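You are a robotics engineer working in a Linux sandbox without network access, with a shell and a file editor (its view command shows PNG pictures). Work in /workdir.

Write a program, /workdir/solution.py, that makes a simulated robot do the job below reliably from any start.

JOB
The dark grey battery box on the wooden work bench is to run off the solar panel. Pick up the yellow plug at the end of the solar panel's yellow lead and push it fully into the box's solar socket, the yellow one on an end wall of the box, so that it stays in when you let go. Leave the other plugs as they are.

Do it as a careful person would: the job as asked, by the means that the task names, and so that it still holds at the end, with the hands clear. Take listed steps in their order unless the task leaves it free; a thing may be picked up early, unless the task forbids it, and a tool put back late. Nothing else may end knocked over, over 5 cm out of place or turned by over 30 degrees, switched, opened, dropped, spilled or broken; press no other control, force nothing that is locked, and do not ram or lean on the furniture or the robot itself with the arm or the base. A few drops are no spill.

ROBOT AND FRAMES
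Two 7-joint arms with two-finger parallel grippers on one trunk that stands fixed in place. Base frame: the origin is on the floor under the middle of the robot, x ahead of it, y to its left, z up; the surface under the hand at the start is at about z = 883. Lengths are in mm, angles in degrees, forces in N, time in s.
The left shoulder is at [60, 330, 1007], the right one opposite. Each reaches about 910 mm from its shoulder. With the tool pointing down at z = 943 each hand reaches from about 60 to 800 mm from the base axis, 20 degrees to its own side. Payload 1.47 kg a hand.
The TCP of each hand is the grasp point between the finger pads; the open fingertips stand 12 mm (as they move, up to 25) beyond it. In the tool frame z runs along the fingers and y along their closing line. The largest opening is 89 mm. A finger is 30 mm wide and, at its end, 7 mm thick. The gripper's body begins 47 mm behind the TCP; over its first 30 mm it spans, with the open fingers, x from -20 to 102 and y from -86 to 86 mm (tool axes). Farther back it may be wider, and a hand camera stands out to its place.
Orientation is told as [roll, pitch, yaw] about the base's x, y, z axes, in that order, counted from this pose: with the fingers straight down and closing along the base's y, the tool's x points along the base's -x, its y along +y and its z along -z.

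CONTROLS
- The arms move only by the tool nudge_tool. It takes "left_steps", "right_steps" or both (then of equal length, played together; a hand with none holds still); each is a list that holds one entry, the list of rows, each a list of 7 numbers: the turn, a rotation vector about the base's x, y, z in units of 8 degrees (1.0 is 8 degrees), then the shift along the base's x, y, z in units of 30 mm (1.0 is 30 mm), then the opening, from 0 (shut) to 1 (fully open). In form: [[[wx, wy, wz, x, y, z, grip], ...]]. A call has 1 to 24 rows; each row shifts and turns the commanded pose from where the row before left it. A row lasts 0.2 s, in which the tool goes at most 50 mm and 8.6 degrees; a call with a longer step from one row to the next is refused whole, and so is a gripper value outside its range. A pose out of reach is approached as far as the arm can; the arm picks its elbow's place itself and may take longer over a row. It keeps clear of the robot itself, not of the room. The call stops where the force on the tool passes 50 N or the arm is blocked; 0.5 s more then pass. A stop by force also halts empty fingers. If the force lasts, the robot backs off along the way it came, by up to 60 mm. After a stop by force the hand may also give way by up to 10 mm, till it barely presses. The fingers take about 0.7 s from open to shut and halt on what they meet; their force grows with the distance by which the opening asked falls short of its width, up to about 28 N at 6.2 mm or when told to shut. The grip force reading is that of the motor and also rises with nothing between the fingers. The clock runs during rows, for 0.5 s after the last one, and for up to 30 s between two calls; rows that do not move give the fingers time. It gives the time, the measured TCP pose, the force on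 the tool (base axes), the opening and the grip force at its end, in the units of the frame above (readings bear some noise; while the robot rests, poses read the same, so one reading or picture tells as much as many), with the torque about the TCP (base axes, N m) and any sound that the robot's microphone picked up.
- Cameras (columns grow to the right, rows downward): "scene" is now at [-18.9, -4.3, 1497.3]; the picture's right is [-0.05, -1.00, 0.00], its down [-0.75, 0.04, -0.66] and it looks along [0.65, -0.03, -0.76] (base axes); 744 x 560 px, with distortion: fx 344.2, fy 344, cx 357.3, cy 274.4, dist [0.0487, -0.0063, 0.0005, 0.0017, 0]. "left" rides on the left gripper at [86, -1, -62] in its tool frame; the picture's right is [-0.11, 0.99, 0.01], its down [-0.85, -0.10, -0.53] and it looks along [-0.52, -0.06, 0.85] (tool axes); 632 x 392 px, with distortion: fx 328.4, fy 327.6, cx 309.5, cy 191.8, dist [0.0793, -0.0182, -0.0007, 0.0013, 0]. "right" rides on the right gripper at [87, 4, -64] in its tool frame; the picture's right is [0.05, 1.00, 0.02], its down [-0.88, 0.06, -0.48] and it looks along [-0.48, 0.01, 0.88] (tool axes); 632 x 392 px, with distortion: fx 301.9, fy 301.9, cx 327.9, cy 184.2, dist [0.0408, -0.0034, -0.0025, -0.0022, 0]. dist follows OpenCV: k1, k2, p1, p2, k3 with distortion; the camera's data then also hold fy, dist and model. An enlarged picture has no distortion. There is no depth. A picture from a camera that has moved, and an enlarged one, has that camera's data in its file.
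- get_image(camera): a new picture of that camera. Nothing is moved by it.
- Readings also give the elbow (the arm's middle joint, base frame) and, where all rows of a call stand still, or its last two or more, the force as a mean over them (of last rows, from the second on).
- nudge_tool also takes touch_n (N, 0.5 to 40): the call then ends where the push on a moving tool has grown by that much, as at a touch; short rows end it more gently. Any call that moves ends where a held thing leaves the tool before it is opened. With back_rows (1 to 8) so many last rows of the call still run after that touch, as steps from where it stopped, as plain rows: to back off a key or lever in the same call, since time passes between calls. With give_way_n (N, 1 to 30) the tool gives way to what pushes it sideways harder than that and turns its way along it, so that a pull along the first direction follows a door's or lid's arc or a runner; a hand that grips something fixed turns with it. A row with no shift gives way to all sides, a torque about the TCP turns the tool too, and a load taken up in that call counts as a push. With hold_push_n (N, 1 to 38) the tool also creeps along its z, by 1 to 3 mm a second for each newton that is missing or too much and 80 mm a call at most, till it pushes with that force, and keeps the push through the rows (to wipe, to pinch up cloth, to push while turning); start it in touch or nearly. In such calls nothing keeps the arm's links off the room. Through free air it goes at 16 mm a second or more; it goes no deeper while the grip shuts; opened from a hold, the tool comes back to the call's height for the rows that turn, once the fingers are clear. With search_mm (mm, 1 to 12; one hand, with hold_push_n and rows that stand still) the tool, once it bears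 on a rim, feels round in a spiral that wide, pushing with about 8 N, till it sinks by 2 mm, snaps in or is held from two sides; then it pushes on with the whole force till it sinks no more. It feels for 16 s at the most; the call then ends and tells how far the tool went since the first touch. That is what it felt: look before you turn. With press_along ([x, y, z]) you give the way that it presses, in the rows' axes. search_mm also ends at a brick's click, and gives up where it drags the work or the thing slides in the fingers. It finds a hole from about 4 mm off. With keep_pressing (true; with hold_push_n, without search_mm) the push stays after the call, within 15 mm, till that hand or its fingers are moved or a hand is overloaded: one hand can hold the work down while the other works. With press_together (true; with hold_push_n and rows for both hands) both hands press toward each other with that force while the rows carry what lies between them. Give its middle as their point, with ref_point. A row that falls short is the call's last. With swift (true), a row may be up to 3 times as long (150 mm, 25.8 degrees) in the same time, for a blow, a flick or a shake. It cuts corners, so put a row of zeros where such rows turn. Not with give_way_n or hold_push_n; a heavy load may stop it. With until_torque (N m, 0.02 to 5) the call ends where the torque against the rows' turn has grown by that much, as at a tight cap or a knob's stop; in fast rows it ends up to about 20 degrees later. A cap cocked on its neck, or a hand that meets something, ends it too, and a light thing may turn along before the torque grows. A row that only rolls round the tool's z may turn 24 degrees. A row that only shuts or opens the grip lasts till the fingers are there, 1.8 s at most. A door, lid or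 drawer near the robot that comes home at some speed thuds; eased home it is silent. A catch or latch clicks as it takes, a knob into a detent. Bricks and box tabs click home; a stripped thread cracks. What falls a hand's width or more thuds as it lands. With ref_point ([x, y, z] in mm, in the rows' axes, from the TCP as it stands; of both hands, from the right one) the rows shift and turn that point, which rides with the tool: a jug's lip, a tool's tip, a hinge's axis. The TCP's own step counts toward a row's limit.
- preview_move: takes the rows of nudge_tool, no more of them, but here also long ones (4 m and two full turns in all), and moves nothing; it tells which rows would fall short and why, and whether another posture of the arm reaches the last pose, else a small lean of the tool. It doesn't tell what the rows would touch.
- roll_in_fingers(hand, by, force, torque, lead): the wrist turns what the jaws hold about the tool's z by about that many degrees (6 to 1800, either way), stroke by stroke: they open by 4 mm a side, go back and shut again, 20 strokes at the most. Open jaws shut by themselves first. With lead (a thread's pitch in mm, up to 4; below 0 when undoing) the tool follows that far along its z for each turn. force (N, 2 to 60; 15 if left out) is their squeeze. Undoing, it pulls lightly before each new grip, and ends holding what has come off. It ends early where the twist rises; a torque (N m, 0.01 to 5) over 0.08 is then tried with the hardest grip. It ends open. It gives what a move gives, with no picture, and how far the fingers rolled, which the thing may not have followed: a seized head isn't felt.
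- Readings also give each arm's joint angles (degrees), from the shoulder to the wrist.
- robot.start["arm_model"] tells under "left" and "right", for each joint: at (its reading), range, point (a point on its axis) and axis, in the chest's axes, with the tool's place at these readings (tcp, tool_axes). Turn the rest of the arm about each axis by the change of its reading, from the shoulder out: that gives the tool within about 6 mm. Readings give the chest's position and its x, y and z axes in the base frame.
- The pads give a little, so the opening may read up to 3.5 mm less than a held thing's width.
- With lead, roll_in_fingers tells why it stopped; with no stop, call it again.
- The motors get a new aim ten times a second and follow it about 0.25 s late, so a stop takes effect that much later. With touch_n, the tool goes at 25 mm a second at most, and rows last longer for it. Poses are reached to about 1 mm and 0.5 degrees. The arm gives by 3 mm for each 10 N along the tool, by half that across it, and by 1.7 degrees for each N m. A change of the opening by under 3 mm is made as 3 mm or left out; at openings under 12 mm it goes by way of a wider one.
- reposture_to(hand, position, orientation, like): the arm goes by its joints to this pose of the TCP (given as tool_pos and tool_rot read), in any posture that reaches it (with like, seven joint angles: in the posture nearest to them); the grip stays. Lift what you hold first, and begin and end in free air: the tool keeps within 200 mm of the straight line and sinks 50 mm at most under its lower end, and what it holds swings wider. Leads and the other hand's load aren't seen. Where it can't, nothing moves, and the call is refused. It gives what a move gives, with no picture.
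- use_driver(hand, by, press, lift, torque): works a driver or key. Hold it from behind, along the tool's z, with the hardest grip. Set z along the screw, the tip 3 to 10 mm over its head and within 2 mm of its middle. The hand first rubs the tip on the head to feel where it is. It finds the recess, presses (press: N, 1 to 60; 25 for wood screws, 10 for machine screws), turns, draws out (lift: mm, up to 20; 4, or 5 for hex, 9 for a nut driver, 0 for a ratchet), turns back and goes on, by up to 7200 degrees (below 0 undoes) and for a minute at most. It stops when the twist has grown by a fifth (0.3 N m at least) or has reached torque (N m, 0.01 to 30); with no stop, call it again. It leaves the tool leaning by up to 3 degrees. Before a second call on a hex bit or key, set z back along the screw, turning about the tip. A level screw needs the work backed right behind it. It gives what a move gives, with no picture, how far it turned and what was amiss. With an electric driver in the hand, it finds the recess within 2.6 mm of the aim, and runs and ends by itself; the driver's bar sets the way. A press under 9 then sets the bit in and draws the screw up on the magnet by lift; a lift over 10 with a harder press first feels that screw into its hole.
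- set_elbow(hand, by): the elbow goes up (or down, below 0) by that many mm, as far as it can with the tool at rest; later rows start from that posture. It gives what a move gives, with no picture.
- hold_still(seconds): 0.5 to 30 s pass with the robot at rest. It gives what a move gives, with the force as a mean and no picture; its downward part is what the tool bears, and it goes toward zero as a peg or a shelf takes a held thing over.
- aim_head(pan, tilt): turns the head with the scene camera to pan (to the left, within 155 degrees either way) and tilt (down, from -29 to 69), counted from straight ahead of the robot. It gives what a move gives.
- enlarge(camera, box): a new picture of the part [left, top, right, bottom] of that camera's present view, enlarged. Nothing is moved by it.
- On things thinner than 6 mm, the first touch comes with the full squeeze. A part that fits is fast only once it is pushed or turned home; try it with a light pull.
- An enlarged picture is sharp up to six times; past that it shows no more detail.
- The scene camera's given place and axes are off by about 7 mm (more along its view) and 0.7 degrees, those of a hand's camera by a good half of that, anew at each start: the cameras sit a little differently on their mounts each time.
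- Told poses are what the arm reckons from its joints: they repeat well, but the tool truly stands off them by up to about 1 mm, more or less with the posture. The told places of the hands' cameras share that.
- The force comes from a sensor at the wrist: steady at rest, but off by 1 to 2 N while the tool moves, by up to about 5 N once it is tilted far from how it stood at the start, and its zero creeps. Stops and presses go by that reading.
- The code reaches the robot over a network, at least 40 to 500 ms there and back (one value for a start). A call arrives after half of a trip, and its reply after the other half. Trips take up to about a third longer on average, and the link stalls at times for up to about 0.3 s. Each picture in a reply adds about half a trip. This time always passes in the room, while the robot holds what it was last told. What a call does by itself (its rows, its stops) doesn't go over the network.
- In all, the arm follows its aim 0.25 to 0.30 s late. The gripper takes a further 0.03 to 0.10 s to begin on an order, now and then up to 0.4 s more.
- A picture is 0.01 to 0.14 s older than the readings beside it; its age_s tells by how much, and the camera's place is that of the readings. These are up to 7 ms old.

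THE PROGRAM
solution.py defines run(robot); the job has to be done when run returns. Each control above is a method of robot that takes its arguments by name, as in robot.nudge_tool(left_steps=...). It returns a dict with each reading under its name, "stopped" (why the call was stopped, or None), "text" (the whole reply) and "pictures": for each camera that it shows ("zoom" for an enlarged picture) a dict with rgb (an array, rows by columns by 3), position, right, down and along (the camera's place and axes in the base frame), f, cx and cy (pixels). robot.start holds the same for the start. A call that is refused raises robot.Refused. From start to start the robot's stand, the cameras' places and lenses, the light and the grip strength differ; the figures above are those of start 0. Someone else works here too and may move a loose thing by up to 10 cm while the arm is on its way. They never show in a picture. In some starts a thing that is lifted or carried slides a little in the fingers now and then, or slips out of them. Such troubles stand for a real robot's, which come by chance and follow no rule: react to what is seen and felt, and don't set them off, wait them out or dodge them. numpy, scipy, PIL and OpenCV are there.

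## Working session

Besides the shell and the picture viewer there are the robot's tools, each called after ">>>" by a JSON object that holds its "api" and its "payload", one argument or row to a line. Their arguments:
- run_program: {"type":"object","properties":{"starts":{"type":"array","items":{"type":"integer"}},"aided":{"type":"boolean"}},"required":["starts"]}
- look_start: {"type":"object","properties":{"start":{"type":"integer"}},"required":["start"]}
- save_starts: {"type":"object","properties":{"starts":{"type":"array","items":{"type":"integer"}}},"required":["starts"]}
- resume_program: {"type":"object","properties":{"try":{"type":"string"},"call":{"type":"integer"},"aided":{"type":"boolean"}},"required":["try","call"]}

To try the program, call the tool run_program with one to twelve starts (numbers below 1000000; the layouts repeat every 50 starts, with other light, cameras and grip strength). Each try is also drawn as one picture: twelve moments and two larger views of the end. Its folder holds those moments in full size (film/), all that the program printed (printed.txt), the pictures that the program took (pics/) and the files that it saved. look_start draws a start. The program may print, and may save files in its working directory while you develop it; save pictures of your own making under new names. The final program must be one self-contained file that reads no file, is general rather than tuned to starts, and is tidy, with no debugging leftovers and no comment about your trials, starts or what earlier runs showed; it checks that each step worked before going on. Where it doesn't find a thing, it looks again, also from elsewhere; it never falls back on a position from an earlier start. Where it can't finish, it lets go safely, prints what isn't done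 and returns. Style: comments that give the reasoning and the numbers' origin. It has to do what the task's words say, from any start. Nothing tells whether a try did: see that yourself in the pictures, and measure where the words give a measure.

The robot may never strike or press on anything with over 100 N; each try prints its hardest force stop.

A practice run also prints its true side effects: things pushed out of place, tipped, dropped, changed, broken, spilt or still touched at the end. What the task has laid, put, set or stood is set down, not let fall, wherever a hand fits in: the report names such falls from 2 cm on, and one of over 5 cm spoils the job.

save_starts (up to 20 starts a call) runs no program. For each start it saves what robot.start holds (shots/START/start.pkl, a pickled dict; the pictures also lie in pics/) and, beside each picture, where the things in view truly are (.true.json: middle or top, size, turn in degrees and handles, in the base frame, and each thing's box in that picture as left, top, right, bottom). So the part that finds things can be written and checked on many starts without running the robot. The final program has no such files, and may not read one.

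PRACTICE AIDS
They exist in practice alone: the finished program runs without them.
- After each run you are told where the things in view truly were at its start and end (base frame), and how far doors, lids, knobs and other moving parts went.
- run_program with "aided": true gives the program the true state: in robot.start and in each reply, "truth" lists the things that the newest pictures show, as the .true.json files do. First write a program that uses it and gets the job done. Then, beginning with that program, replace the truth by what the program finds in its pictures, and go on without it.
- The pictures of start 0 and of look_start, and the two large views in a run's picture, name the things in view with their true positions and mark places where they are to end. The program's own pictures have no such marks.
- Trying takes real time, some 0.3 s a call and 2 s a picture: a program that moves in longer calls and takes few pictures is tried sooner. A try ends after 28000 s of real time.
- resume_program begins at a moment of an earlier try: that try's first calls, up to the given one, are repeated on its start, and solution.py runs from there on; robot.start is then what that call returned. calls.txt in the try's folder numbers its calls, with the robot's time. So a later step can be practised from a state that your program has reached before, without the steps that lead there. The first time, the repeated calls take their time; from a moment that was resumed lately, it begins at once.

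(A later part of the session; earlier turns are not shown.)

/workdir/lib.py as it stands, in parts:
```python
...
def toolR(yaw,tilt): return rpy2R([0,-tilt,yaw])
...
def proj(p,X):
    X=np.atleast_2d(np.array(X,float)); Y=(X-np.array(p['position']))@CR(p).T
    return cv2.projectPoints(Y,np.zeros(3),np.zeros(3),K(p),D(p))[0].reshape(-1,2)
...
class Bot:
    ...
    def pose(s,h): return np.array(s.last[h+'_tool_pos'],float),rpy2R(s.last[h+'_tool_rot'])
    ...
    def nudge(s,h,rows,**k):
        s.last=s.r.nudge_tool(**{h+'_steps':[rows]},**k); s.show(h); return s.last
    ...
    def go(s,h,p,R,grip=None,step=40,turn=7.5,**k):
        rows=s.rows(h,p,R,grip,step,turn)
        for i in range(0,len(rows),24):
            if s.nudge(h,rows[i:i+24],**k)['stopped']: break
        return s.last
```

>>> {"api": "run_program", "payload": {
  "starts": [0],
  "aided": true
}}

```text
start 0: the program ran to its end; ended at 10 s after 9 calls; force stops 0; side effects: none; picture: runs/003_start0/film.png
truly, at the start (base frame, mm): solar panel plug middle [532.0, 101.0, 888.0], turned -40.0 degrees; battery box solar socket middle [760.0, -95.0, 951.0], turned 3.0 degrees; modem plug middle [521.0, -183.0, 888.0], turned -36.0 degrees; work light plug middle [524.0, -88.0, 888.0], turned -156.0 degrees; solar panel lead middle [573.0, 158.0, 885.0]; battery box switch middle [665.0, -264.0, 986.0], turned to -13.0 degrees (shut -13.0, open 13.0); battery box lid middle [729.0, -232.0, 1040.0], turned to -0.0 degrees (shut 0.0, open 112.0); fan plug middle [569.0, -322.0, 888.0], turned -177.0 degrees; red charger plug middle [616.0, -123.0, 888.0], turned -146.0 degrees; battery box handle middle [752.0, -230.0, 1053.0], turned to -0.0 degrees (shut 0.0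, open 90.0); water glass middle [564.0, 403.0, 933.0], turned -85.0 degrees; test lamp head middle [774.0, 281.0, 1349.0], turned to -0.0 degrees (shut 0.0, open 75.0)
truly, at the end (base frame, mm): solar panel plug middle [532.0, 101.0, 888.0], turned -40.0 degrees; battery box solar socket middle [760.0, -95.0, 951.0], turned 3.0 degrees; work light lead middle [644.0, 18.0, 885.0]; solar panel lead middle [573.0, 158.0, 885.0]; work light plug middle [524.0, -88.0, 888.0], turned -156.0 degrees; red charger plug middle [616.0, -123.0, 888.0], turned -146.0 degrees; red charger lead middle [766.0, -55.0, 886.0]; battery box middle [728.0, -236.0, 956.0], turned -87.0 degrees; battery box lid middle [729.0, -232.0, 1040.0], turned to -0.0 degrees (shut 0.0, open 112.0); modem plug middle [521.0, -183.0, 888.0], turned -36.0 degrees; work light middle [888.0, 27.0, 972.0], turned -87.0 degrees; battery box handle middle [752.0, -230.0, 1053.0], turned to -0.0 degrees (shut 0.0, open 90.0); work light switch middle [873.0, 26.0, 911.0], turned to -13.0 degrees (shut -13.0, open 13.0); test lamp switch middle [910.0, 98.0, 1127.0], turned to -13.0 degrees (shut -13.0, open 13.0); battery box switch middle [665.0, -264.0, 986.0], turned to -13.0 degrees (shut -13.0, open 13.0); solar panel middle [775.0, 281.0, 892.0], turned -87.0 degrees
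truly, parts that move: battery box switch turns from -13 (shut) to 13 (open) degrees: -13 at the start, -13 to -13 on the way, -13 at the end; battery box lid turns from 0 (shut) to 112 (open) degrees: -0 at the start, -0 to -0 on the way, -0 at the end; battery box handle turns from 0 (shut) to 90 (open) degrees: -0 at the start, -0 to -0 on the way, -0 at the end; test lamp head turns from 0 (shut) to 75 (open) degrees: -0 at the start, -0 to -0 on the way, -0 at the end; work light switch turns from -13 (shut) to 13 (open) degrees: -13 at the start, -13 to -13 on the way, -13 at the end; test lamp switch turns from -13 (shut) to 13 (open) degrees: -13 at the start, -13 to -13 on the way, -13 at the end
23.0, -93.0, 1030.0], 'now': -0.0, 'shut_open': [0.0, 112.0]}, {'name': 'fan plug', 'centre': [569.0, -322.0, 888.0], 'size': [11.0, 11.0, 45.0], 'yaw': -177.0, 'tilt': 90, 'foot_top_z': [883.0, 894.0]}, {'name': 'red charger plug', 'centre': [616.0, -123.0, 888.0], 'size': [11.0, 11.0, 45.0], 'yaw': -146.0, 'tilt': 90, 'foot_top_z': [882.0, 894.0]}, {'name': 'battery box handle', 'centre': [752.0, -230.0, 1053.0], 'handles': [[757.0, -230.0, 1055.0]], 'moves': 'turns', 'axis': [0.05, -1.0, 0.0], 'pivot': [723.0, -232.0, 1053.0], 'now': -0.0, 'shut_open': [0.0, 90.0]}, {'name': 'water glass', 'centre': [564.0, 403.0, 933.0], 'size': [70.0, 70.0, 100.0], 'yaw': -85.0, 'tilt': 0, 'foot_top_z': [883.0, 983.0]}, {'name': 'test lamp head', 'centre': [774.0, 281.0, 1349.0], 'handles': [[675.0, 277.0, 1348.0]], 'moves': 'turns', 'axis': [-0.05, 1.0, 0.0], 'pivot': [775.0, 281.0, 1348.0], 'now': -0.0, 'shut_open': [0.0, 75.0]}]
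right t 1.6 [329.7, -330.2, 1229.9] [0.1, 0.0, 0.1] F [0.3, 0.4, 0.1] T [-0.05, 0.05, -0.01] open 88.8 0.0 q [61.8, -40.3, -29.3, 98.7, -20.5, 116.1, -150.9]   []
t: 1.6
left_tool_pos: [366.5, 138.4, 1223.9]
left_tool_rot: [0.0, 0.0, 0.1]
left_contact_force: [0.2, 0.1, -0.6]
left_ft_torque: [-0.01, 0.03, 0.0]
left_opening: 88.8
left_finger_force: 0.1
left_joint angles: [57.9, -15.8, -19.5, 88.9, -5.4, 106.0, -142.3]
left_elbow: [58.0, 367.1, 1302.0]
right_tool_pos: [329.7, -330.2, 1229.9]
right_tool_rot: [0.1, 0.0, 0.1]
right_contact_force: [0.3, 0.4, 0.1]
right_ft_torque: [-0.05, 0.05, -0.01]
right_opening: 88.8
right_finger_force: 0.0
right_joint angles: [61.8, -40.3, -29.3, 98.7, -20.5, 116.1, -150.9]
right_elbow: [10.1, -478.1, 1259.9]
right joints allow a turn about the tool's z of: [360.0, -80.0]
chest position: [0.1, 0.2, 1007.1]
chest axes: [[1.0, 0.0, 0.0], [0.0, 1.0, -0.0001], [0.0, 0.0001, 1.0]]
head pan, tilt: [-3.0, 49.0]
4.67 times; it has an f, cx and cy of its own {'position': array([ -18.9,   -4.3, 1497.3]), 'right': array([-0.0516, -0.9987,  0.    ]), 'down': array([-0.7542,  0.0389, -0.6554]), 'along': array([ 0.6546, -0.0338, -0.7552]), 'f': 1605.9, 'cx': 332.2, 'cy': 733.1, 'age_s': 0.037} (564, 744, 3)
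left t 3.8 [502.0, 71.4, 987.5] [-0.1, 0.0, 50.2] F [0.5, 0.2, -0.4] T [-0.03, 0.07, 0.0] open 88.8 0.1 q [49.8, 7.8, -20.7, 104.7, 3.0, 68.0, -101.7]   []
left t 9.3 [609.8, 34.2, 1071.6] [0.0, -35.2, -44.9] F [0.0, 0.4, -0.3] T [-0.07, -0.02, -0.05] open 88.8 0.0 q [-45.2, 55.7, 100.1, 102.5, -65.2, 57.4, -161.0]   []
```

```bash
cd /workdir; ls -R runs/003_start0; cat runs/003_start0/calls.txt
```

```text
runs/003_start0:
calls.txt
film
film.png
pics
printed.txt
solution.py

runs/003_start0/film:
00_0s.png
01_0s.png
02_9s.png
03_9s.png
04_9s.png
05_9s.png
06_10s.png
07_10s.png
08_10s.png
09_10s.png
10_10s.png
11_10s.png

runs/003_start0/pics:
000_left.json
000_left.png
000_right.json
000_right.png
000_scene.json
000_scene.png
002_zoom.json
002_zoom.png
004_left.json
004_left.png
007_left.json
007_left.png
008_zoom.json
008_zoom.png
009_scene.json
009_scene.png
010_right.json
010_right.png
1 1.6 s nudge_tool
2 1.6 s enlarge
3 3.8 s nudge_tool
4 3.9 s get_image
5 9.3 s nudge_tool
6 9.3 s get_image
7 9.4 s enlarge
8 9.6 s get_image
9 9.7 s get_image
```

View /workdir/runs/003_start0/film.png

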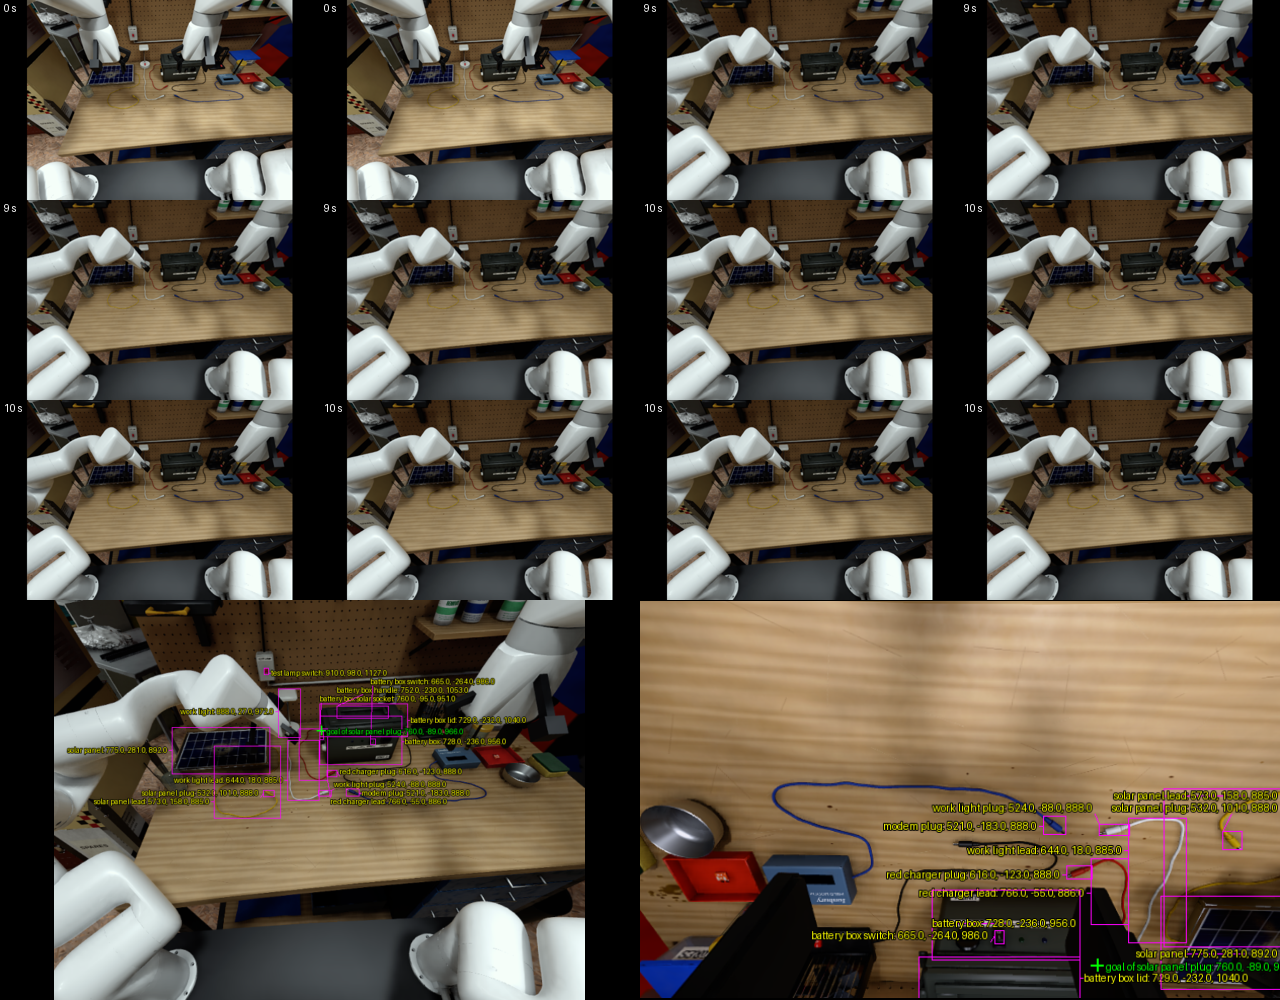

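View /workdir/runs/003_start0/pics/002_zoom.png

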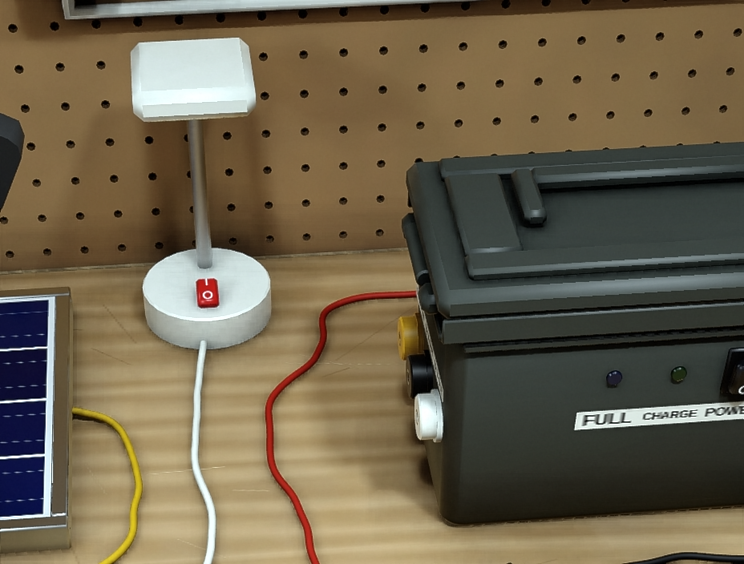

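View /workdir/runs/003_start0/pics/004_left.png

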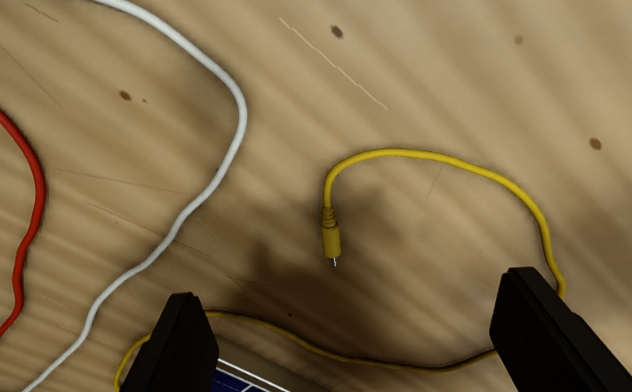

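View /workdir/runs/003_start0/pics/007_left.png

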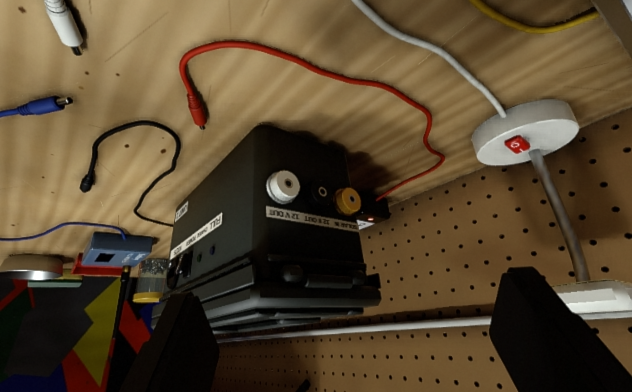

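View /workdir/runs/003_start0/pics/008_zoom.png

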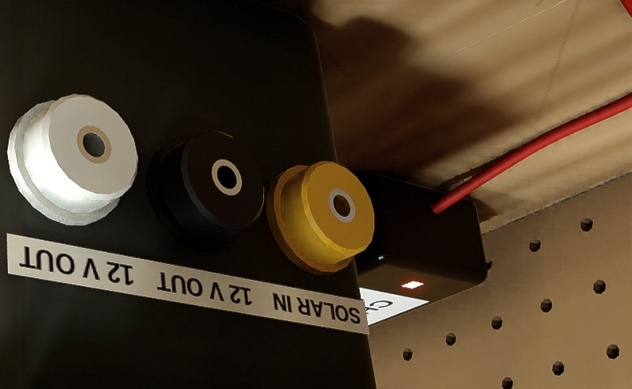

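```bash
cd /workdir; cat > kin.py <<'E'
from lib import *
def rod(a,t):
    Kx=np.array([[0,-a[2],a[1]],[a[2],0,-a[0]],[-a[1],a[0],0]]); return np.eye(3)+np.sin(t)*Kx+(1-np.cos(t))*Kx@Kx
def fk(m,q):
    R=np.eye(3);t=np.zeros(3);pts=[];ax=[]
    for a,p,q0,qi in zip(m['axis'],m['point'],m['at'],q):
        a=np.array(a);p=np.array(p);a/=np.linalg.norm(a)
        pts.append(R@p+t);ax.append(R@a)
        Ri=rod(a,np.radians(qi-q0))
        t=R@(p-Ri@p)+t;R=R@Ri
    return R@np.array(m['tcp'])+t+[0,0,1007],R@np.array(m['tool_axes']).T,np.array(pts)+[0,0,1007],np.array(ax)
def ik(m,p,R,q0,it=40):
    lo,hi=np.array(m['range']).T; q=np.array(q0,float)
    for i in range(it):
        a,b,pts,ax=fk(m,q); e=np.r_[p-a,300*cv2.Rodrigues(R@b.T)[0].ravel()]
        if np.linalg.norm(e)<.5: break
        J=np.vstack([np.cross(ax,a-pts).T,300*ax.T])
        dq=np.degrees(J.T@np.linalg.solve(J@J.T+200*np.eye(6),e))
        blk=((q<=lo+2.01)&(dq<0))|((q>=hi-2.01)&(dq>0))
        if blk.any():
            J[:,blk]=0;dq=np.degrees(J.T@np.linalg.solve(J@J.T+200*np.eye(6),e))
        dq*=min(1,30/abs(dq).max());q=np.clip(q+dq,lo+2,hi-2)
    return q,np.linalg.norm(e)
def insR(byaw,al,be): return Rot.from_euler('z',byaw,degrees=True).as_matrix()@Rot.from_euler('y',-be,degrees=True).as_matrix()@toolR(-90,al)
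def wristdist(h,p,R):
    sh=np.array([60,330 if h=='left' else -330,1007.]);w=p-247*R[:,2];v=sh-w;al=v@R[:,2];pe=np.sqrt(v@v-al*al)
    return np.hypot(al,pe-76)
E
python3 -c "
from kin import *
import json,glob
np.set_printoptions(precision=0,suppress=True,linewidth=200)
S=[]
for s in range(30):
    for f in glob.glob(f'shots/{s}/pics/*.true.json'):
        for t in json.load(open(f))['things']:
            if t['name']=='battery box solar socket': x=(np.array(t['centre']),t['yaw'])
    S.append(x)
d=pickle.load(open('shots/0/start.pkl','rb'))
m=d['arm_model']['left'];P=np.array(m['point']);print(np.linalg.norm(P[3]-P[0]),np.linalg.norm(P[4]-P[3]),np.linalg.norm(P[6]-P[4]))
for h in ('left','right'):
  for al in (0,15,30,45):
    o=[]
    for be in (0,30,45,60,75,90):
      w=[]
      for c,y in S:
        R=insR(y,al,be);p=c+[0,20,0]-15*R[:,2];w.append(wristdist(h,p,R))
      o.append((be,int(np.median(w)),int(max(w))))
    print(h,al,o)
rng=np.random.default_rng(0)
for h in ('left','right'):
  m=d['arm_model'][h]
  for al,be in ((15,45),(15,70),(30,60)):
    print(h,al,be)
    R=insR(0,al,be)
    for i in range(14):
      q,e=ik(m,np.array([745,-75,960.]),R,rng.uniform(*np.array(m['range']).T) if i else np.array(m['at']))
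      if e<1: print('   ',q,fk(m,q)[2][3])
"
cat > e1.py <<'E'
def insR(byaw,al,be): return Rot.from_euler('z',byaw,degrees=True).as_matrix()@Rot.from_euler('y',-be,degrees=True).as_matrix()@toolR(-90,al)
def run(robot):
    b=Bot(robot)
    sc=robot.start['pictures']['scene']
    b.go('left',[330,330,1230],toolR(0,0))
    def z(X,w):
        u=proj(sc,X)[0]; robot.enlarge(camera='scene',box=[int(u[0]-w),int(u[1]-w*.75),int(u[0]+w),int(u[1]+w*.75)])
    R=insR(0,0,45)
    p=np.array([400,-5,1078.])
    r=b.go('right',p,R); print(r['text'])
    z(p-80*R[:,2],130)
    b.nudge('right',[[0,0,0,0,0,0,11/89]])
    z(p-20*R[:,2],62)
    R=toolR(0,45)
    b.go('right',p,R,grip=11/89)
    z(p-80*R[:,2],130)
    z(p-20*R[:,2],62)
    b.nudge('right',[[0,0,0,0,0,0,35/89]])
    z(p-20*R[:,2],62)
    robot.get_image(camera='right')
E
cat lib.py e1.py > solution.py
```

```text
297.6553375970268 351.1936645214432 123.31021855466804
left 0 [(0, 767, 836), (30, 655, 724), (45, 613, 681), (60, 583, 652), (75, 568, 636), (90, 566, 634)]
left 15 [(0, 731, 797), (30, 621, 690), (45, 580, 651), (60, 556, 627), (75, 547, 617), (90, 547, 617)]
left 30 [(0, 701, 765), (30, 600, 668), (45, 565, 635), (60, 547, 618), (75, 548, 619), (90, 552, 623)]
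left 45 [(0, 674, 744), (30, 595, 659), (45, 566, 633), (60, 548, 619), (75, 547, 616), (90, 547, 617)]
right 0 [(0, 698, 756), (30, 570, 631), (45, 520, 582), (60, 487, 550), (75, 475, 536), (90, 475, 534)]
right 15 [(0, 721, 783), (30, 596, 663), (45, 546, 614), (60, 512, 580), (75, 494, 562), (90, 492, 558)]
right 30 [(0, 742, 810), (30, 630, 702), (45, 586, 659), (60, 553, 627), (75, 535, 608), (90, 532, 605)]
right 45 [(0, 761, 833), (30, 671, 746), (45, 634, 711), (60, 607, 685), (75, 591, 670), (90, 589, 667)]
left 15 45
    [ 72.  64. -66.  74.  76.  32.  80.] [ 189.   85. 1116.]
    [ 63.  52. -44.  77.  49.  20.  89.] [ 208.  121. 1158.]
    [ -11.   84.   97.   76. -121.   65.  155.] [ 356.  332. 1042.]
left 15 70
    [  50.   47.  -31.   72. -125.    4. -115.] [ 237.  158. 1173.]
    [  30.   42.    0.   77. -124.   17. -134.] [ 263.  211. 1189.]
    [-116.  -61.  132.   60.  167.   -7.  -27.] [ 215.  101. 1117.]
    [-169.  -45. -152.   81. -129.   27. -147.] [ 289.  258. 1183.]
    [ 63.  61. -48.  60. 172.  -7. -32.] [ 217.  103. 1118.]
    [ -11.   64.   68.   85. -141.   46. -169.] [ 337.  336. 1117.]
    [-115.  -57.  133.   90.    6.  -20.  131.] [ 205.  105. 1137.]
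left 30 60
    [  47.   54.  -44.   75.  -61.  -30. -169.] [ 262.  163. 1147.]
    [-147.  -46.  167.   85.  -40.  -20.  149.] [ 272.  206. 1176.]
    [ 18.  46.  22.  89.  21. -19.  72.] [ 285.  236. 1177.]
    [-150.  -45.  173.   87.  -31.  -19.  136.] [ 273.  213. 1178.]
    [-140.  -49.  153.   80.  -56.  -24.  173.] [ 268.  187. 1165.]
    [ 26. 107. 172.  57.   9. -66. -73.] [323. 195. 973.]
    [ 37.  47. -21.  82. -50. -22. 163.] [ 270.  197. 1171.]
    [  23.   50.    8.   58. -168.   -9.  -93.] [ 293.  222. 1157.]
right 15 45
    [ 53.  39. -35.  87. -28.  31. -33.] [ 215. -176. 1209.]
    [ 66.  47. -54.  88.   0.  28. -50.] [ 194. -130. 1183.]
    [-111.  -51.  121.   88.    9.   28.  -56.] [ 189. -118. 1172.]
    [ 173. -108.  -54.   88. -165.  111.  -40.] [ 351. -323.  944.]
    [ 169.  -51. -118.   82.  -95.   69.  -12.] [ 307. -332. 1173.]
    [ 70.  51. -60.  88.  11.  28. -56.] [ 187. -116. 1170.]
right 15 70
    [ 39.  33. -12.  94. -97.  38.  29.] [ 227. -212. 1223.]
    [-105.  -55.  113.   97.  -56.    9.   18.] [ 173. -101. 1160.]
    [-97. -76. 104.  99.  37.   4. -54.] [ 147.  -52. 1068.]
    [ 63.  72. -64.  54. 173. -32. 160.] [ 232.  -97. 1075.]
    [ 66.  44. -52.  94. -77.  19.  28.] [ 190. -138. 1194.]
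    [  39.   58.    1.   63.   90.  -52. -161.] [ 274. -156. 1120.]
    [ 66.  44. -51.  94. -78.  20.  28.] [ 191. -140. 1195.]
    [ 157.  -98.  -80.  102. -168.   97.  -15.] [ 348. -395.  973.]
    [ 64.  43. -49.  94. -79.  21.  29.] [ 193. -145. 1198.]
    [-99. -68. 106. 102.   3.   1. -27.] [ 153.  -64. 1102.]
right 30 60
    [ 41.  41. -12.  80. -70.  54.   4.] [ 240. -186. 1195.]
    [ -2. 110. 119.  85. 173. 114. -34.] [ 345. -293.  929.]
    [-126.  -44.  149.   81.  -56.   46.   -0.] [ 220. -154. 1186.]
    [ 173.  -66. -105.   82. -126.   97.   -1.] [ 338. -313. 1111.]
    [ 64.  49. -47.  83. -42.  40.  -6.] [ 202. -126. 1171.]
    [   6.   49.   45.   80. -102.   79.    5.] [ 300. -269. 1173.]
    [-102.  -69.  106.   85.    5.   32.  -33.] [ 169.  -68. 1097.]
    [ -2. 110. 119.  85. 173. 114. -34.] [ 345. -293.  930.]
    [-118.  -48.  137.   82.  -46.   42.   -4.] [ 207. -134. 1176.]
    [  -6.   63.   71.   81. -123.   94.    0.] [ 333. -308. 1123.]
    [ 80.  85. -88.  83.  37.  38. -51.] [ 163.  -52. 1030.]
    [  78.   98. -102.   81.   59.   48.  -60.] [170. -55. 974.]
```

>>> {"api": "run_program", "payload": {
  "starts": [0],
  "aided": true
}}

```text
start 0: the program ran to its end; ended at 11 s after 11 calls; force stops 0; side effects: none; picture: runs/004_start0/film.png
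truly, at the start (base frame, mm): solar panel plug middle [532.0, 101.0, 888.0], turned -40.0 degrees; battery box solar socket middle [760.0, -95.0, 951.0], turned 3.0 degrees; modem plug middle [521.0, -183.0, 888.0], turned -36.0 degrees; work light plug middle [524.0, -88.0, 888.0], turned -156.0 degrees; solar panel lead middle [573.0, 158.0, 885.0]; battery box switch middle [665.0, -264.0, 986.0], turned to -13.0 degrees (shut -13.0, open 13.0); battery box lid middle [729.0, -232.0, 1040.0], turned to -0.0 degrees (shut 0.0, open 112.0); fan plug middle [569.0, -322.0, 888.0], turned -177.0 degrees; red charger plug middle [616.0, -123.0, 888.0], turned -146.0 degrees; battery box handle middle [752.0, -230.0, 1053.0], turned to -0.0 degrees (shut 0.0, open 90.0); water glass middle [564.0, 403.0, 933.0], turned -85.0 degrees; test lamp head middle [774.0, 281.0, 1349.0], turned to -0.0 degrees (shut 0.0, open 75.0)
truly, at the end (base frame, mm): solar panel plug middle [532.0, 101.0, 888.0], turned -40.0 degrees; battery box solar socket middle [760.0, -95.0, 951.0], turned 3.0 degrees; work light plug middle [524.0, -88.0, 888.0], turned -156.0 degrees; modem plug middle [521.0, -183.0, 888.0], turned -36.0 degrees; solar panel lead middle [573.0, 158.0, 885.0]; work light lead middle [644.0, 18.0, 885.0]; red charger plug middle [616.0, -123.0, 888.0], turned -146.0 degrees; battery box switch middle [665.0, -264.0, 986.0], turned to -13.0 degrees (shut -13.0, open 13.0); water glass middle [564.0, 403.0, 933.0], turned -85.0 degrees; battery box middle [728.0, -236.0, 956.0], turned -87.0 degrees; battery box lid middle [729.0, -232.0, 1040.0], turned to -0.0 degrees (shut 0.0, open 112.0); fan plug middle [569.0, -322.0, 888.0], turned -177.0 degrees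; red charger lead middle [766.0, -55.0, 886.0]; battery box handle middle [752.0, -230.0, 1053.0], turned to -0.0 degrees (shut 0.0, open 90.0)
truly, parts that move: battery box switch turns from -13 (shut) to 13 (open) degrees: -13 at the start, -13 to -13 on the way, -13 at the end; battery box lid turns from 0 (shut) to 112 (open) degrees: -0 at the start, -0 to -0 on the way, -0 at the end; battery box handle turns from 0 (shut) to 90 (open) degrees: -0 at the start, -0 to -0 on the way, -0 at the end; test lamp head turns from 0 (shut) to 75 (open) degrees: -0 at the start, -0 to -0 on the way, -0 at the end
left t 1.6 [329.6, 330.4, 1229.2] [-0.2, 0.0, 0.0] F [0.5, 0.0, -0.6] T [-0.01, 0.07, 0.0] open 88.8 0.0 q [51.2, -37.0, -25.8, 99.4, -16.5, 113.8, -156.8]   []
right t 5.0 [398.9, -4.6, 1077.7] [45.0, 0.1, -90.3] F [-0.1, 0.8, -0.1] T [-0.09, -0.04, -0.1] open 88.8 0.0 q [35.4, -21.5, 19.1, 132.6, -40.9, 47.1, -11.7]   []
t: 5.0
left_tool_pos: [330.0, 329.8, 1229.5]
left_tool_rot: [0.0, 0.0, 0.1]
left_contact_force: [0.2, -0.2, -0.7]
left_ft_torque: [0.01, 0.04, 0.0]
left_opening: 88.8
left_finger_force: 0.1
left_joint angles: [51.2, -36.8, -25.7, 99.2, -16.5, 113.9, -156.7]
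left_elbow: [-9.1, 451.9, 1270.1]
right_tool_pos: [398.9, -4.6, 1077.7]
right_tool_rot: [45.0, 0.1, -90.3]
right_contact_force: [-0.1, 0.8, -0.1]
right_ft_torque: [-0.09, -0.04, -0.1]
right_opening: 88.8
right_finger_force: 0.0
right_joint angles: [35.4, -21.5, 19.1, 132.6, -40.9, 47.1, -11.7]
right_elbow: [0.1, -352.1, 1298.0]
right joints allow a turn about the tool's z of: [240.0, -170.0]
chest position: [-0.0, -0.1, 1007.1]
chest axes: [[1.0, 0.0, 0.0001], [0.0, 1.0, 0.0002], [-0.0001, -0.0002, 1.0]]
head pan, tilt: [-3.0, 49.0]
right t 6.4 [399.1, -4.4, 1077.9] [45.0, 0.1, -89.9] F [0.0, 1.0, -0.4] T [-0.1, -0.04, -0.1] open 10.7 0.1 q [35.5, -21.6, 18.8, 132.7, -40.8, 46.7, -12.1]   []
right t 9.7 [400.7, -4.3, 1078.5] [-0.2, -45.0, 0.2] F [-0.5, 0.6, -0.3] T [-0.06, -0.08, -0.06] open 10.7 0.1 q [46.8, -20.2, 9.2, 131.8, -45.4, 49.7, -99.3]   []
right t 10.8 [400.6, -4.4, 1078.5] [-0.1, -45.0, 0.0] F [-0.4, 0.7, -0.2] T [-0.06, -0.06, -0.07] open 34.8 0.0 q [46.7, -20.2, 9.2, 131.8, -45.4, 49.7, -99.2]   []
```

```bash
cd /workdir; cat > mont.py <<'E'
import sys
from PIL import Image,ImageDraw
out=sys.argv[1];n=int(sys.argv[2]);fs=sys.argv[3:]
im=[Image.open(f) for f in fs];w=max(i.width for i in im);h=max(i.height for i in im)
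M=Image.new('RGB',(w*n,h*((len(im)+n-1)//n)))
for k,(i,f) in enumerate(zip(im,fs)):
    M.paste(i,((k%n)*w,(k//n)*h));ImageDraw.Draw(M).text(((k%n)*w+3,(k//n)*h+3),f.replace('runs/','').replace('pics/',''),fill=(0,255,255))
if M.width>2000: M=M.resize((2000,M.height*2000//M.width),Image.LANCZOS)
M.save(out)
E
python3 mont.py pics/a.png 3 runs/004_start0/pics/*zoom.png $(ls runs/004_start0/pics/*right.png|tail -1)
```

```text
(no output)
```

View /workdir/pics/a.png

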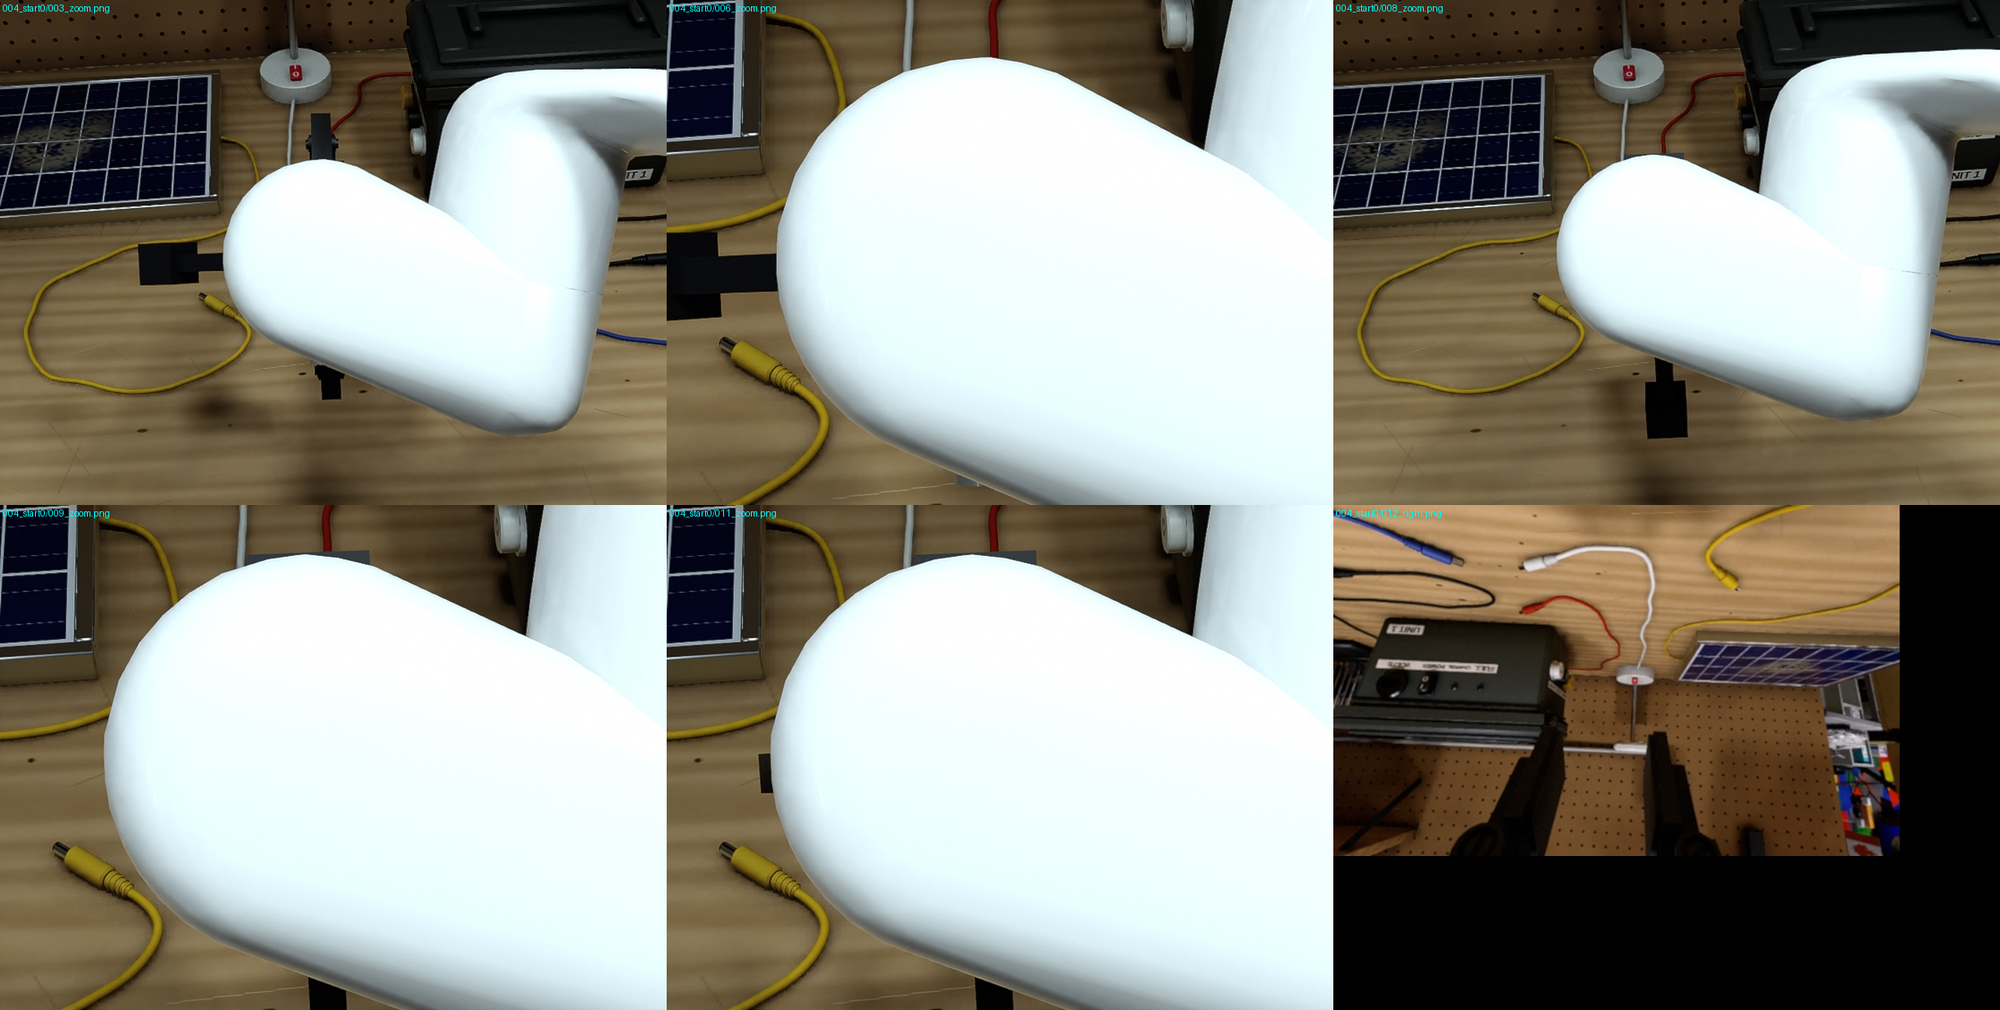

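```bash
cd /workdir; cat >> lib.py <<'E'
def insR(byaw,al,be): return Rot.from_euler('z',byaw,degrees=True).as_matrix()@Rot.from_euler('y',-be,degrees=True).as_matrix()@toolR(-90,al)
E
cat > e1.py <<'E'
def run(robot):
    b=Bot(robot)
    b.go('left',[330,330,1230],toolR(0,0))
    robot.aim_head(pan=0,tilt=32)
    sc=robot.get_image(camera='scene')['pictures']['scene']
    out=[]
    def z(X,w):
        u=proj(sc,X)[0]; r=robot.enlarge(camera='scene',box=[int(u[0]-w),int(u[1]-w*.75),int(u[0]+w),int(u[1]+w*.75)]);out.append((r['pictures']['zoom'],b.pose('right')))
    R=insR(0,0,-25)
    p=np.array([370,-5,1200.])
    r=b.go('right',p,R); print(r['text'])
    z(p-100*R[:,2],170)
    b.nudge('right',[[0,0,0,0,0,0,11/89]])
    z(p-20*R[:,2],62)
    b.nudge('right',[[0,0,0,0,0,0,35/89]])
    z(p-20*R[:,2],62)
    R=toolR(-180,25)
    b.go('right',p,R,grip=11/89)
    z(p-100*R[:,2],170)
    z(p-20*R[:,2],62)
    robot.get_image(camera='right')
    pickle.dump(out,open('out.pkl','wb'))
E
cat lib.py e1.py > solution.py
```

```text
(no output)
```

>>> {"api": "run_program", "payload": {
  "starts": [0],
  "aided": true
}}

```text
start 0: the program ran to its end; ended at 12 s after 13 calls; force stops 0; side effects: none; picture: runs/005_start0/film.png
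truly, at the start (base frame, mm): solar panel plug middle [532.0, 101.0, 888.0], turned -40.0 degrees; battery box solar socket middle [760.0, -95.0, 951.0], turned 3.0 degrees; modem plug middle [521.0, -183.0, 888.0], turned -36.0 degrees; work light plug middle [524.0, -88.0, 888.0], turned -156.0 degrees; solar panel lead middle [573.0, 158.0, 885.0]; battery box switch middle [665.0, -264.0, 986.0], turned to -13.0 degrees (shut -13.0, open 13.0); battery box lid middle [729.0, -232.0, 1040.0], turned to -0.0 degrees (shut 0.0, open 112.0); fan plug middle [569.0, -322.0, 888.0], turned -177.0 degrees; red charger plug middle [616.0, -123.0, 888.0], turned -146.0 degrees; battery box handle middle [752.0, -230.0, 1053.0], turned to -0.0 degrees (shut 0.0, open 90.0); water glass middle [564.0, 403.0, 933.0], turned -85.0 degrees; test lamp head middle [774.0, 281.0, 1349.0], turned to -0.0 degrees (shut 0.0, open 75.0)
truly, at the end (base frame, mm): solar panel plug middle [532.0, 101.0, 888.0], turned -40.0 degrees; battery box solar socket middle [760.0, -95.0, 951.0], turned 3.0 degrees; work light plug middle [524.0, -88.0, 888.0], turned -156.0 degrees; water glass middle [564.0, 403.0, 933.0], turned -85.0 degrees; modem plug middle [521.0, -183.0, 888.0], turned -36.0 degrees; solar panel lead middle [573.0, 158.0, 885.0]; red charger plug middle [616.0, -123.0, 888.0], turned -146.0 degrees; work light lead middle [644.0, 18.0, 885.0]; battery box switch middle [665.0, -264.0, 986.0], turned to -13.0 degrees (shut -13.0, open 13.0)
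truly, parts that move: battery box switch turns from -13 (shut) to 13 (open) degrees: -13 at the start, -13 to -13 on the way, -13 at the end; battery box lid turns from 0 (shut) to 112 (open) degrees: -0 at the start, -0 to -0 on the way, -0 at the end; battery box handle turns from 0 (shut) to 90 (open) degrees: -0 at the start, -0 to -0 on the way, -0 at the end; test lamp head turns from 0 (shut) to 75 (open) degrees: -0 at the start, -0 to -0 on the way, -0 at the end
left t 1.6 [329.6, 330.4, 1229.2] [-0.2, 0.0, 0.0] F [0.5, 0.0, -0.6] T [-0.01, 0.07, 0.0] open 88.8 0.0 q [51.2, -37.0, -25.8, 99.4, -16.5, 113.8, -156.8]   []
right t 6.1 [369.9, -4.5, 1200.6] [-25.0, -0.1, -90.0] F [-0.1, 0.2, -0.1] T [-0.02, -0.01, 0.02] open 88.8 0.0 q [53.6, 24.4, -30.1, 46.9, 29.5, 131.9, -50.7]   []
t: 6.1
left_tool_pos: [329.9, 330.0, 1229.4]
left_tool_rot: [0.0, 0.0, 0.0]
left_contact_force: [0.1, -0.3, -0.4]
left_ft_torque: [0.03, 0.01, 0.0]
left_opening: 88.8
left_finger_force: 0.0
left_joint angles: [51.2, -36.9, -25.7, 99.3, -16.5, 113.9, -156.7]
left_elbow: [-8.9, 451.9, 1269.9]
right_tool_pos: [369.9, -4.5, 1200.6]
right_tool_rot: [-25.0, -0.1, -90.0]
right_contact_force: [-0.1, 0.2, -0.1]
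right_ft_torque: [-0.02, -0.01, 0.02]
right_opening: 88.8
right_finger_force: 0.0
right_joint angles: [53.6, 24.4, -30.1, 46.9, 29.5, 131.9, -50.7]
right_elbow: [177.8, -214.9, 1255.0]
right joints allow a turn about the tool's z of: [240.0, -130.0]
chest position: [0.2, 0.1, 1007.1]
chest axes: [[1.0, 0.0, -0.0001], [0.0, 1.0, -0.0001], [0.0001, 0.0001, 1.0]]
head pan, tilt: [0.0, 32.1]
right t 7.5 [369.8, -4.4, 1199.7] [-25.1, -0.1, -89.9] F [0.2, -0.1, 0.0] T [0.01, 0.03, 0.0] open 10.7 0.1 q [53.5, 24.5, -30.1, 47.0, 29.5, 131.9, -50.8]   []
right t 8.6 [369.8, -4.4, 1199.7] [-25.1, -0.1, -89.9] F [0.2, -0.2, -0.1] T [0.02, 0.02, -0.01] open 34.8 0.1 q [53.5, 24.5, -30.1, 47.0, 29.5, 131.9, -50.8]   []
right t 11.8 [370.0, -4.9, 1199.8] [-0.1, -25.0, -179.9] F [0.1, -0.3, 0.0] T [0.03, 0.03, -0.01] open 10.7 0.0 q [61.1, 26.7, -45.5, 47.0, 35.7, 133.8, 35.4]   []
```

```bash
cd /workdir; python3 -c "
from lib import *
o=pickle.load(open('runs/005_start0/out.pkl','rb'))
for i,(pic,(p,R)) in enumerate(o):
    im=(255*(pic['rgb']/255.)**.6).astype(np.uint8)[...,::-1].copy()
    ax=0 if i<3 else 1
    st=20 if i in(0,3) else 10
    for a in range(-100,121,st):
        for z in range(-240,41,st):
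            u=proj(pic,p+a*R[:,ax]+z*R[:,2])[0]
            cv2.circle(im,tuple(int(x) for x in u),3 if (a==0 and z%100==0) else 1,(0,0,255) if a==0 or z%100==0 else (0,255,0),-1)
    cv2.imwrite(f'pics/g{i}.png',im)
"; python3 mont.py pics/a.png 2 pics/g0.png pics/g1.png pics/g3.png pics/g4.png
```

```text
(no output)
```

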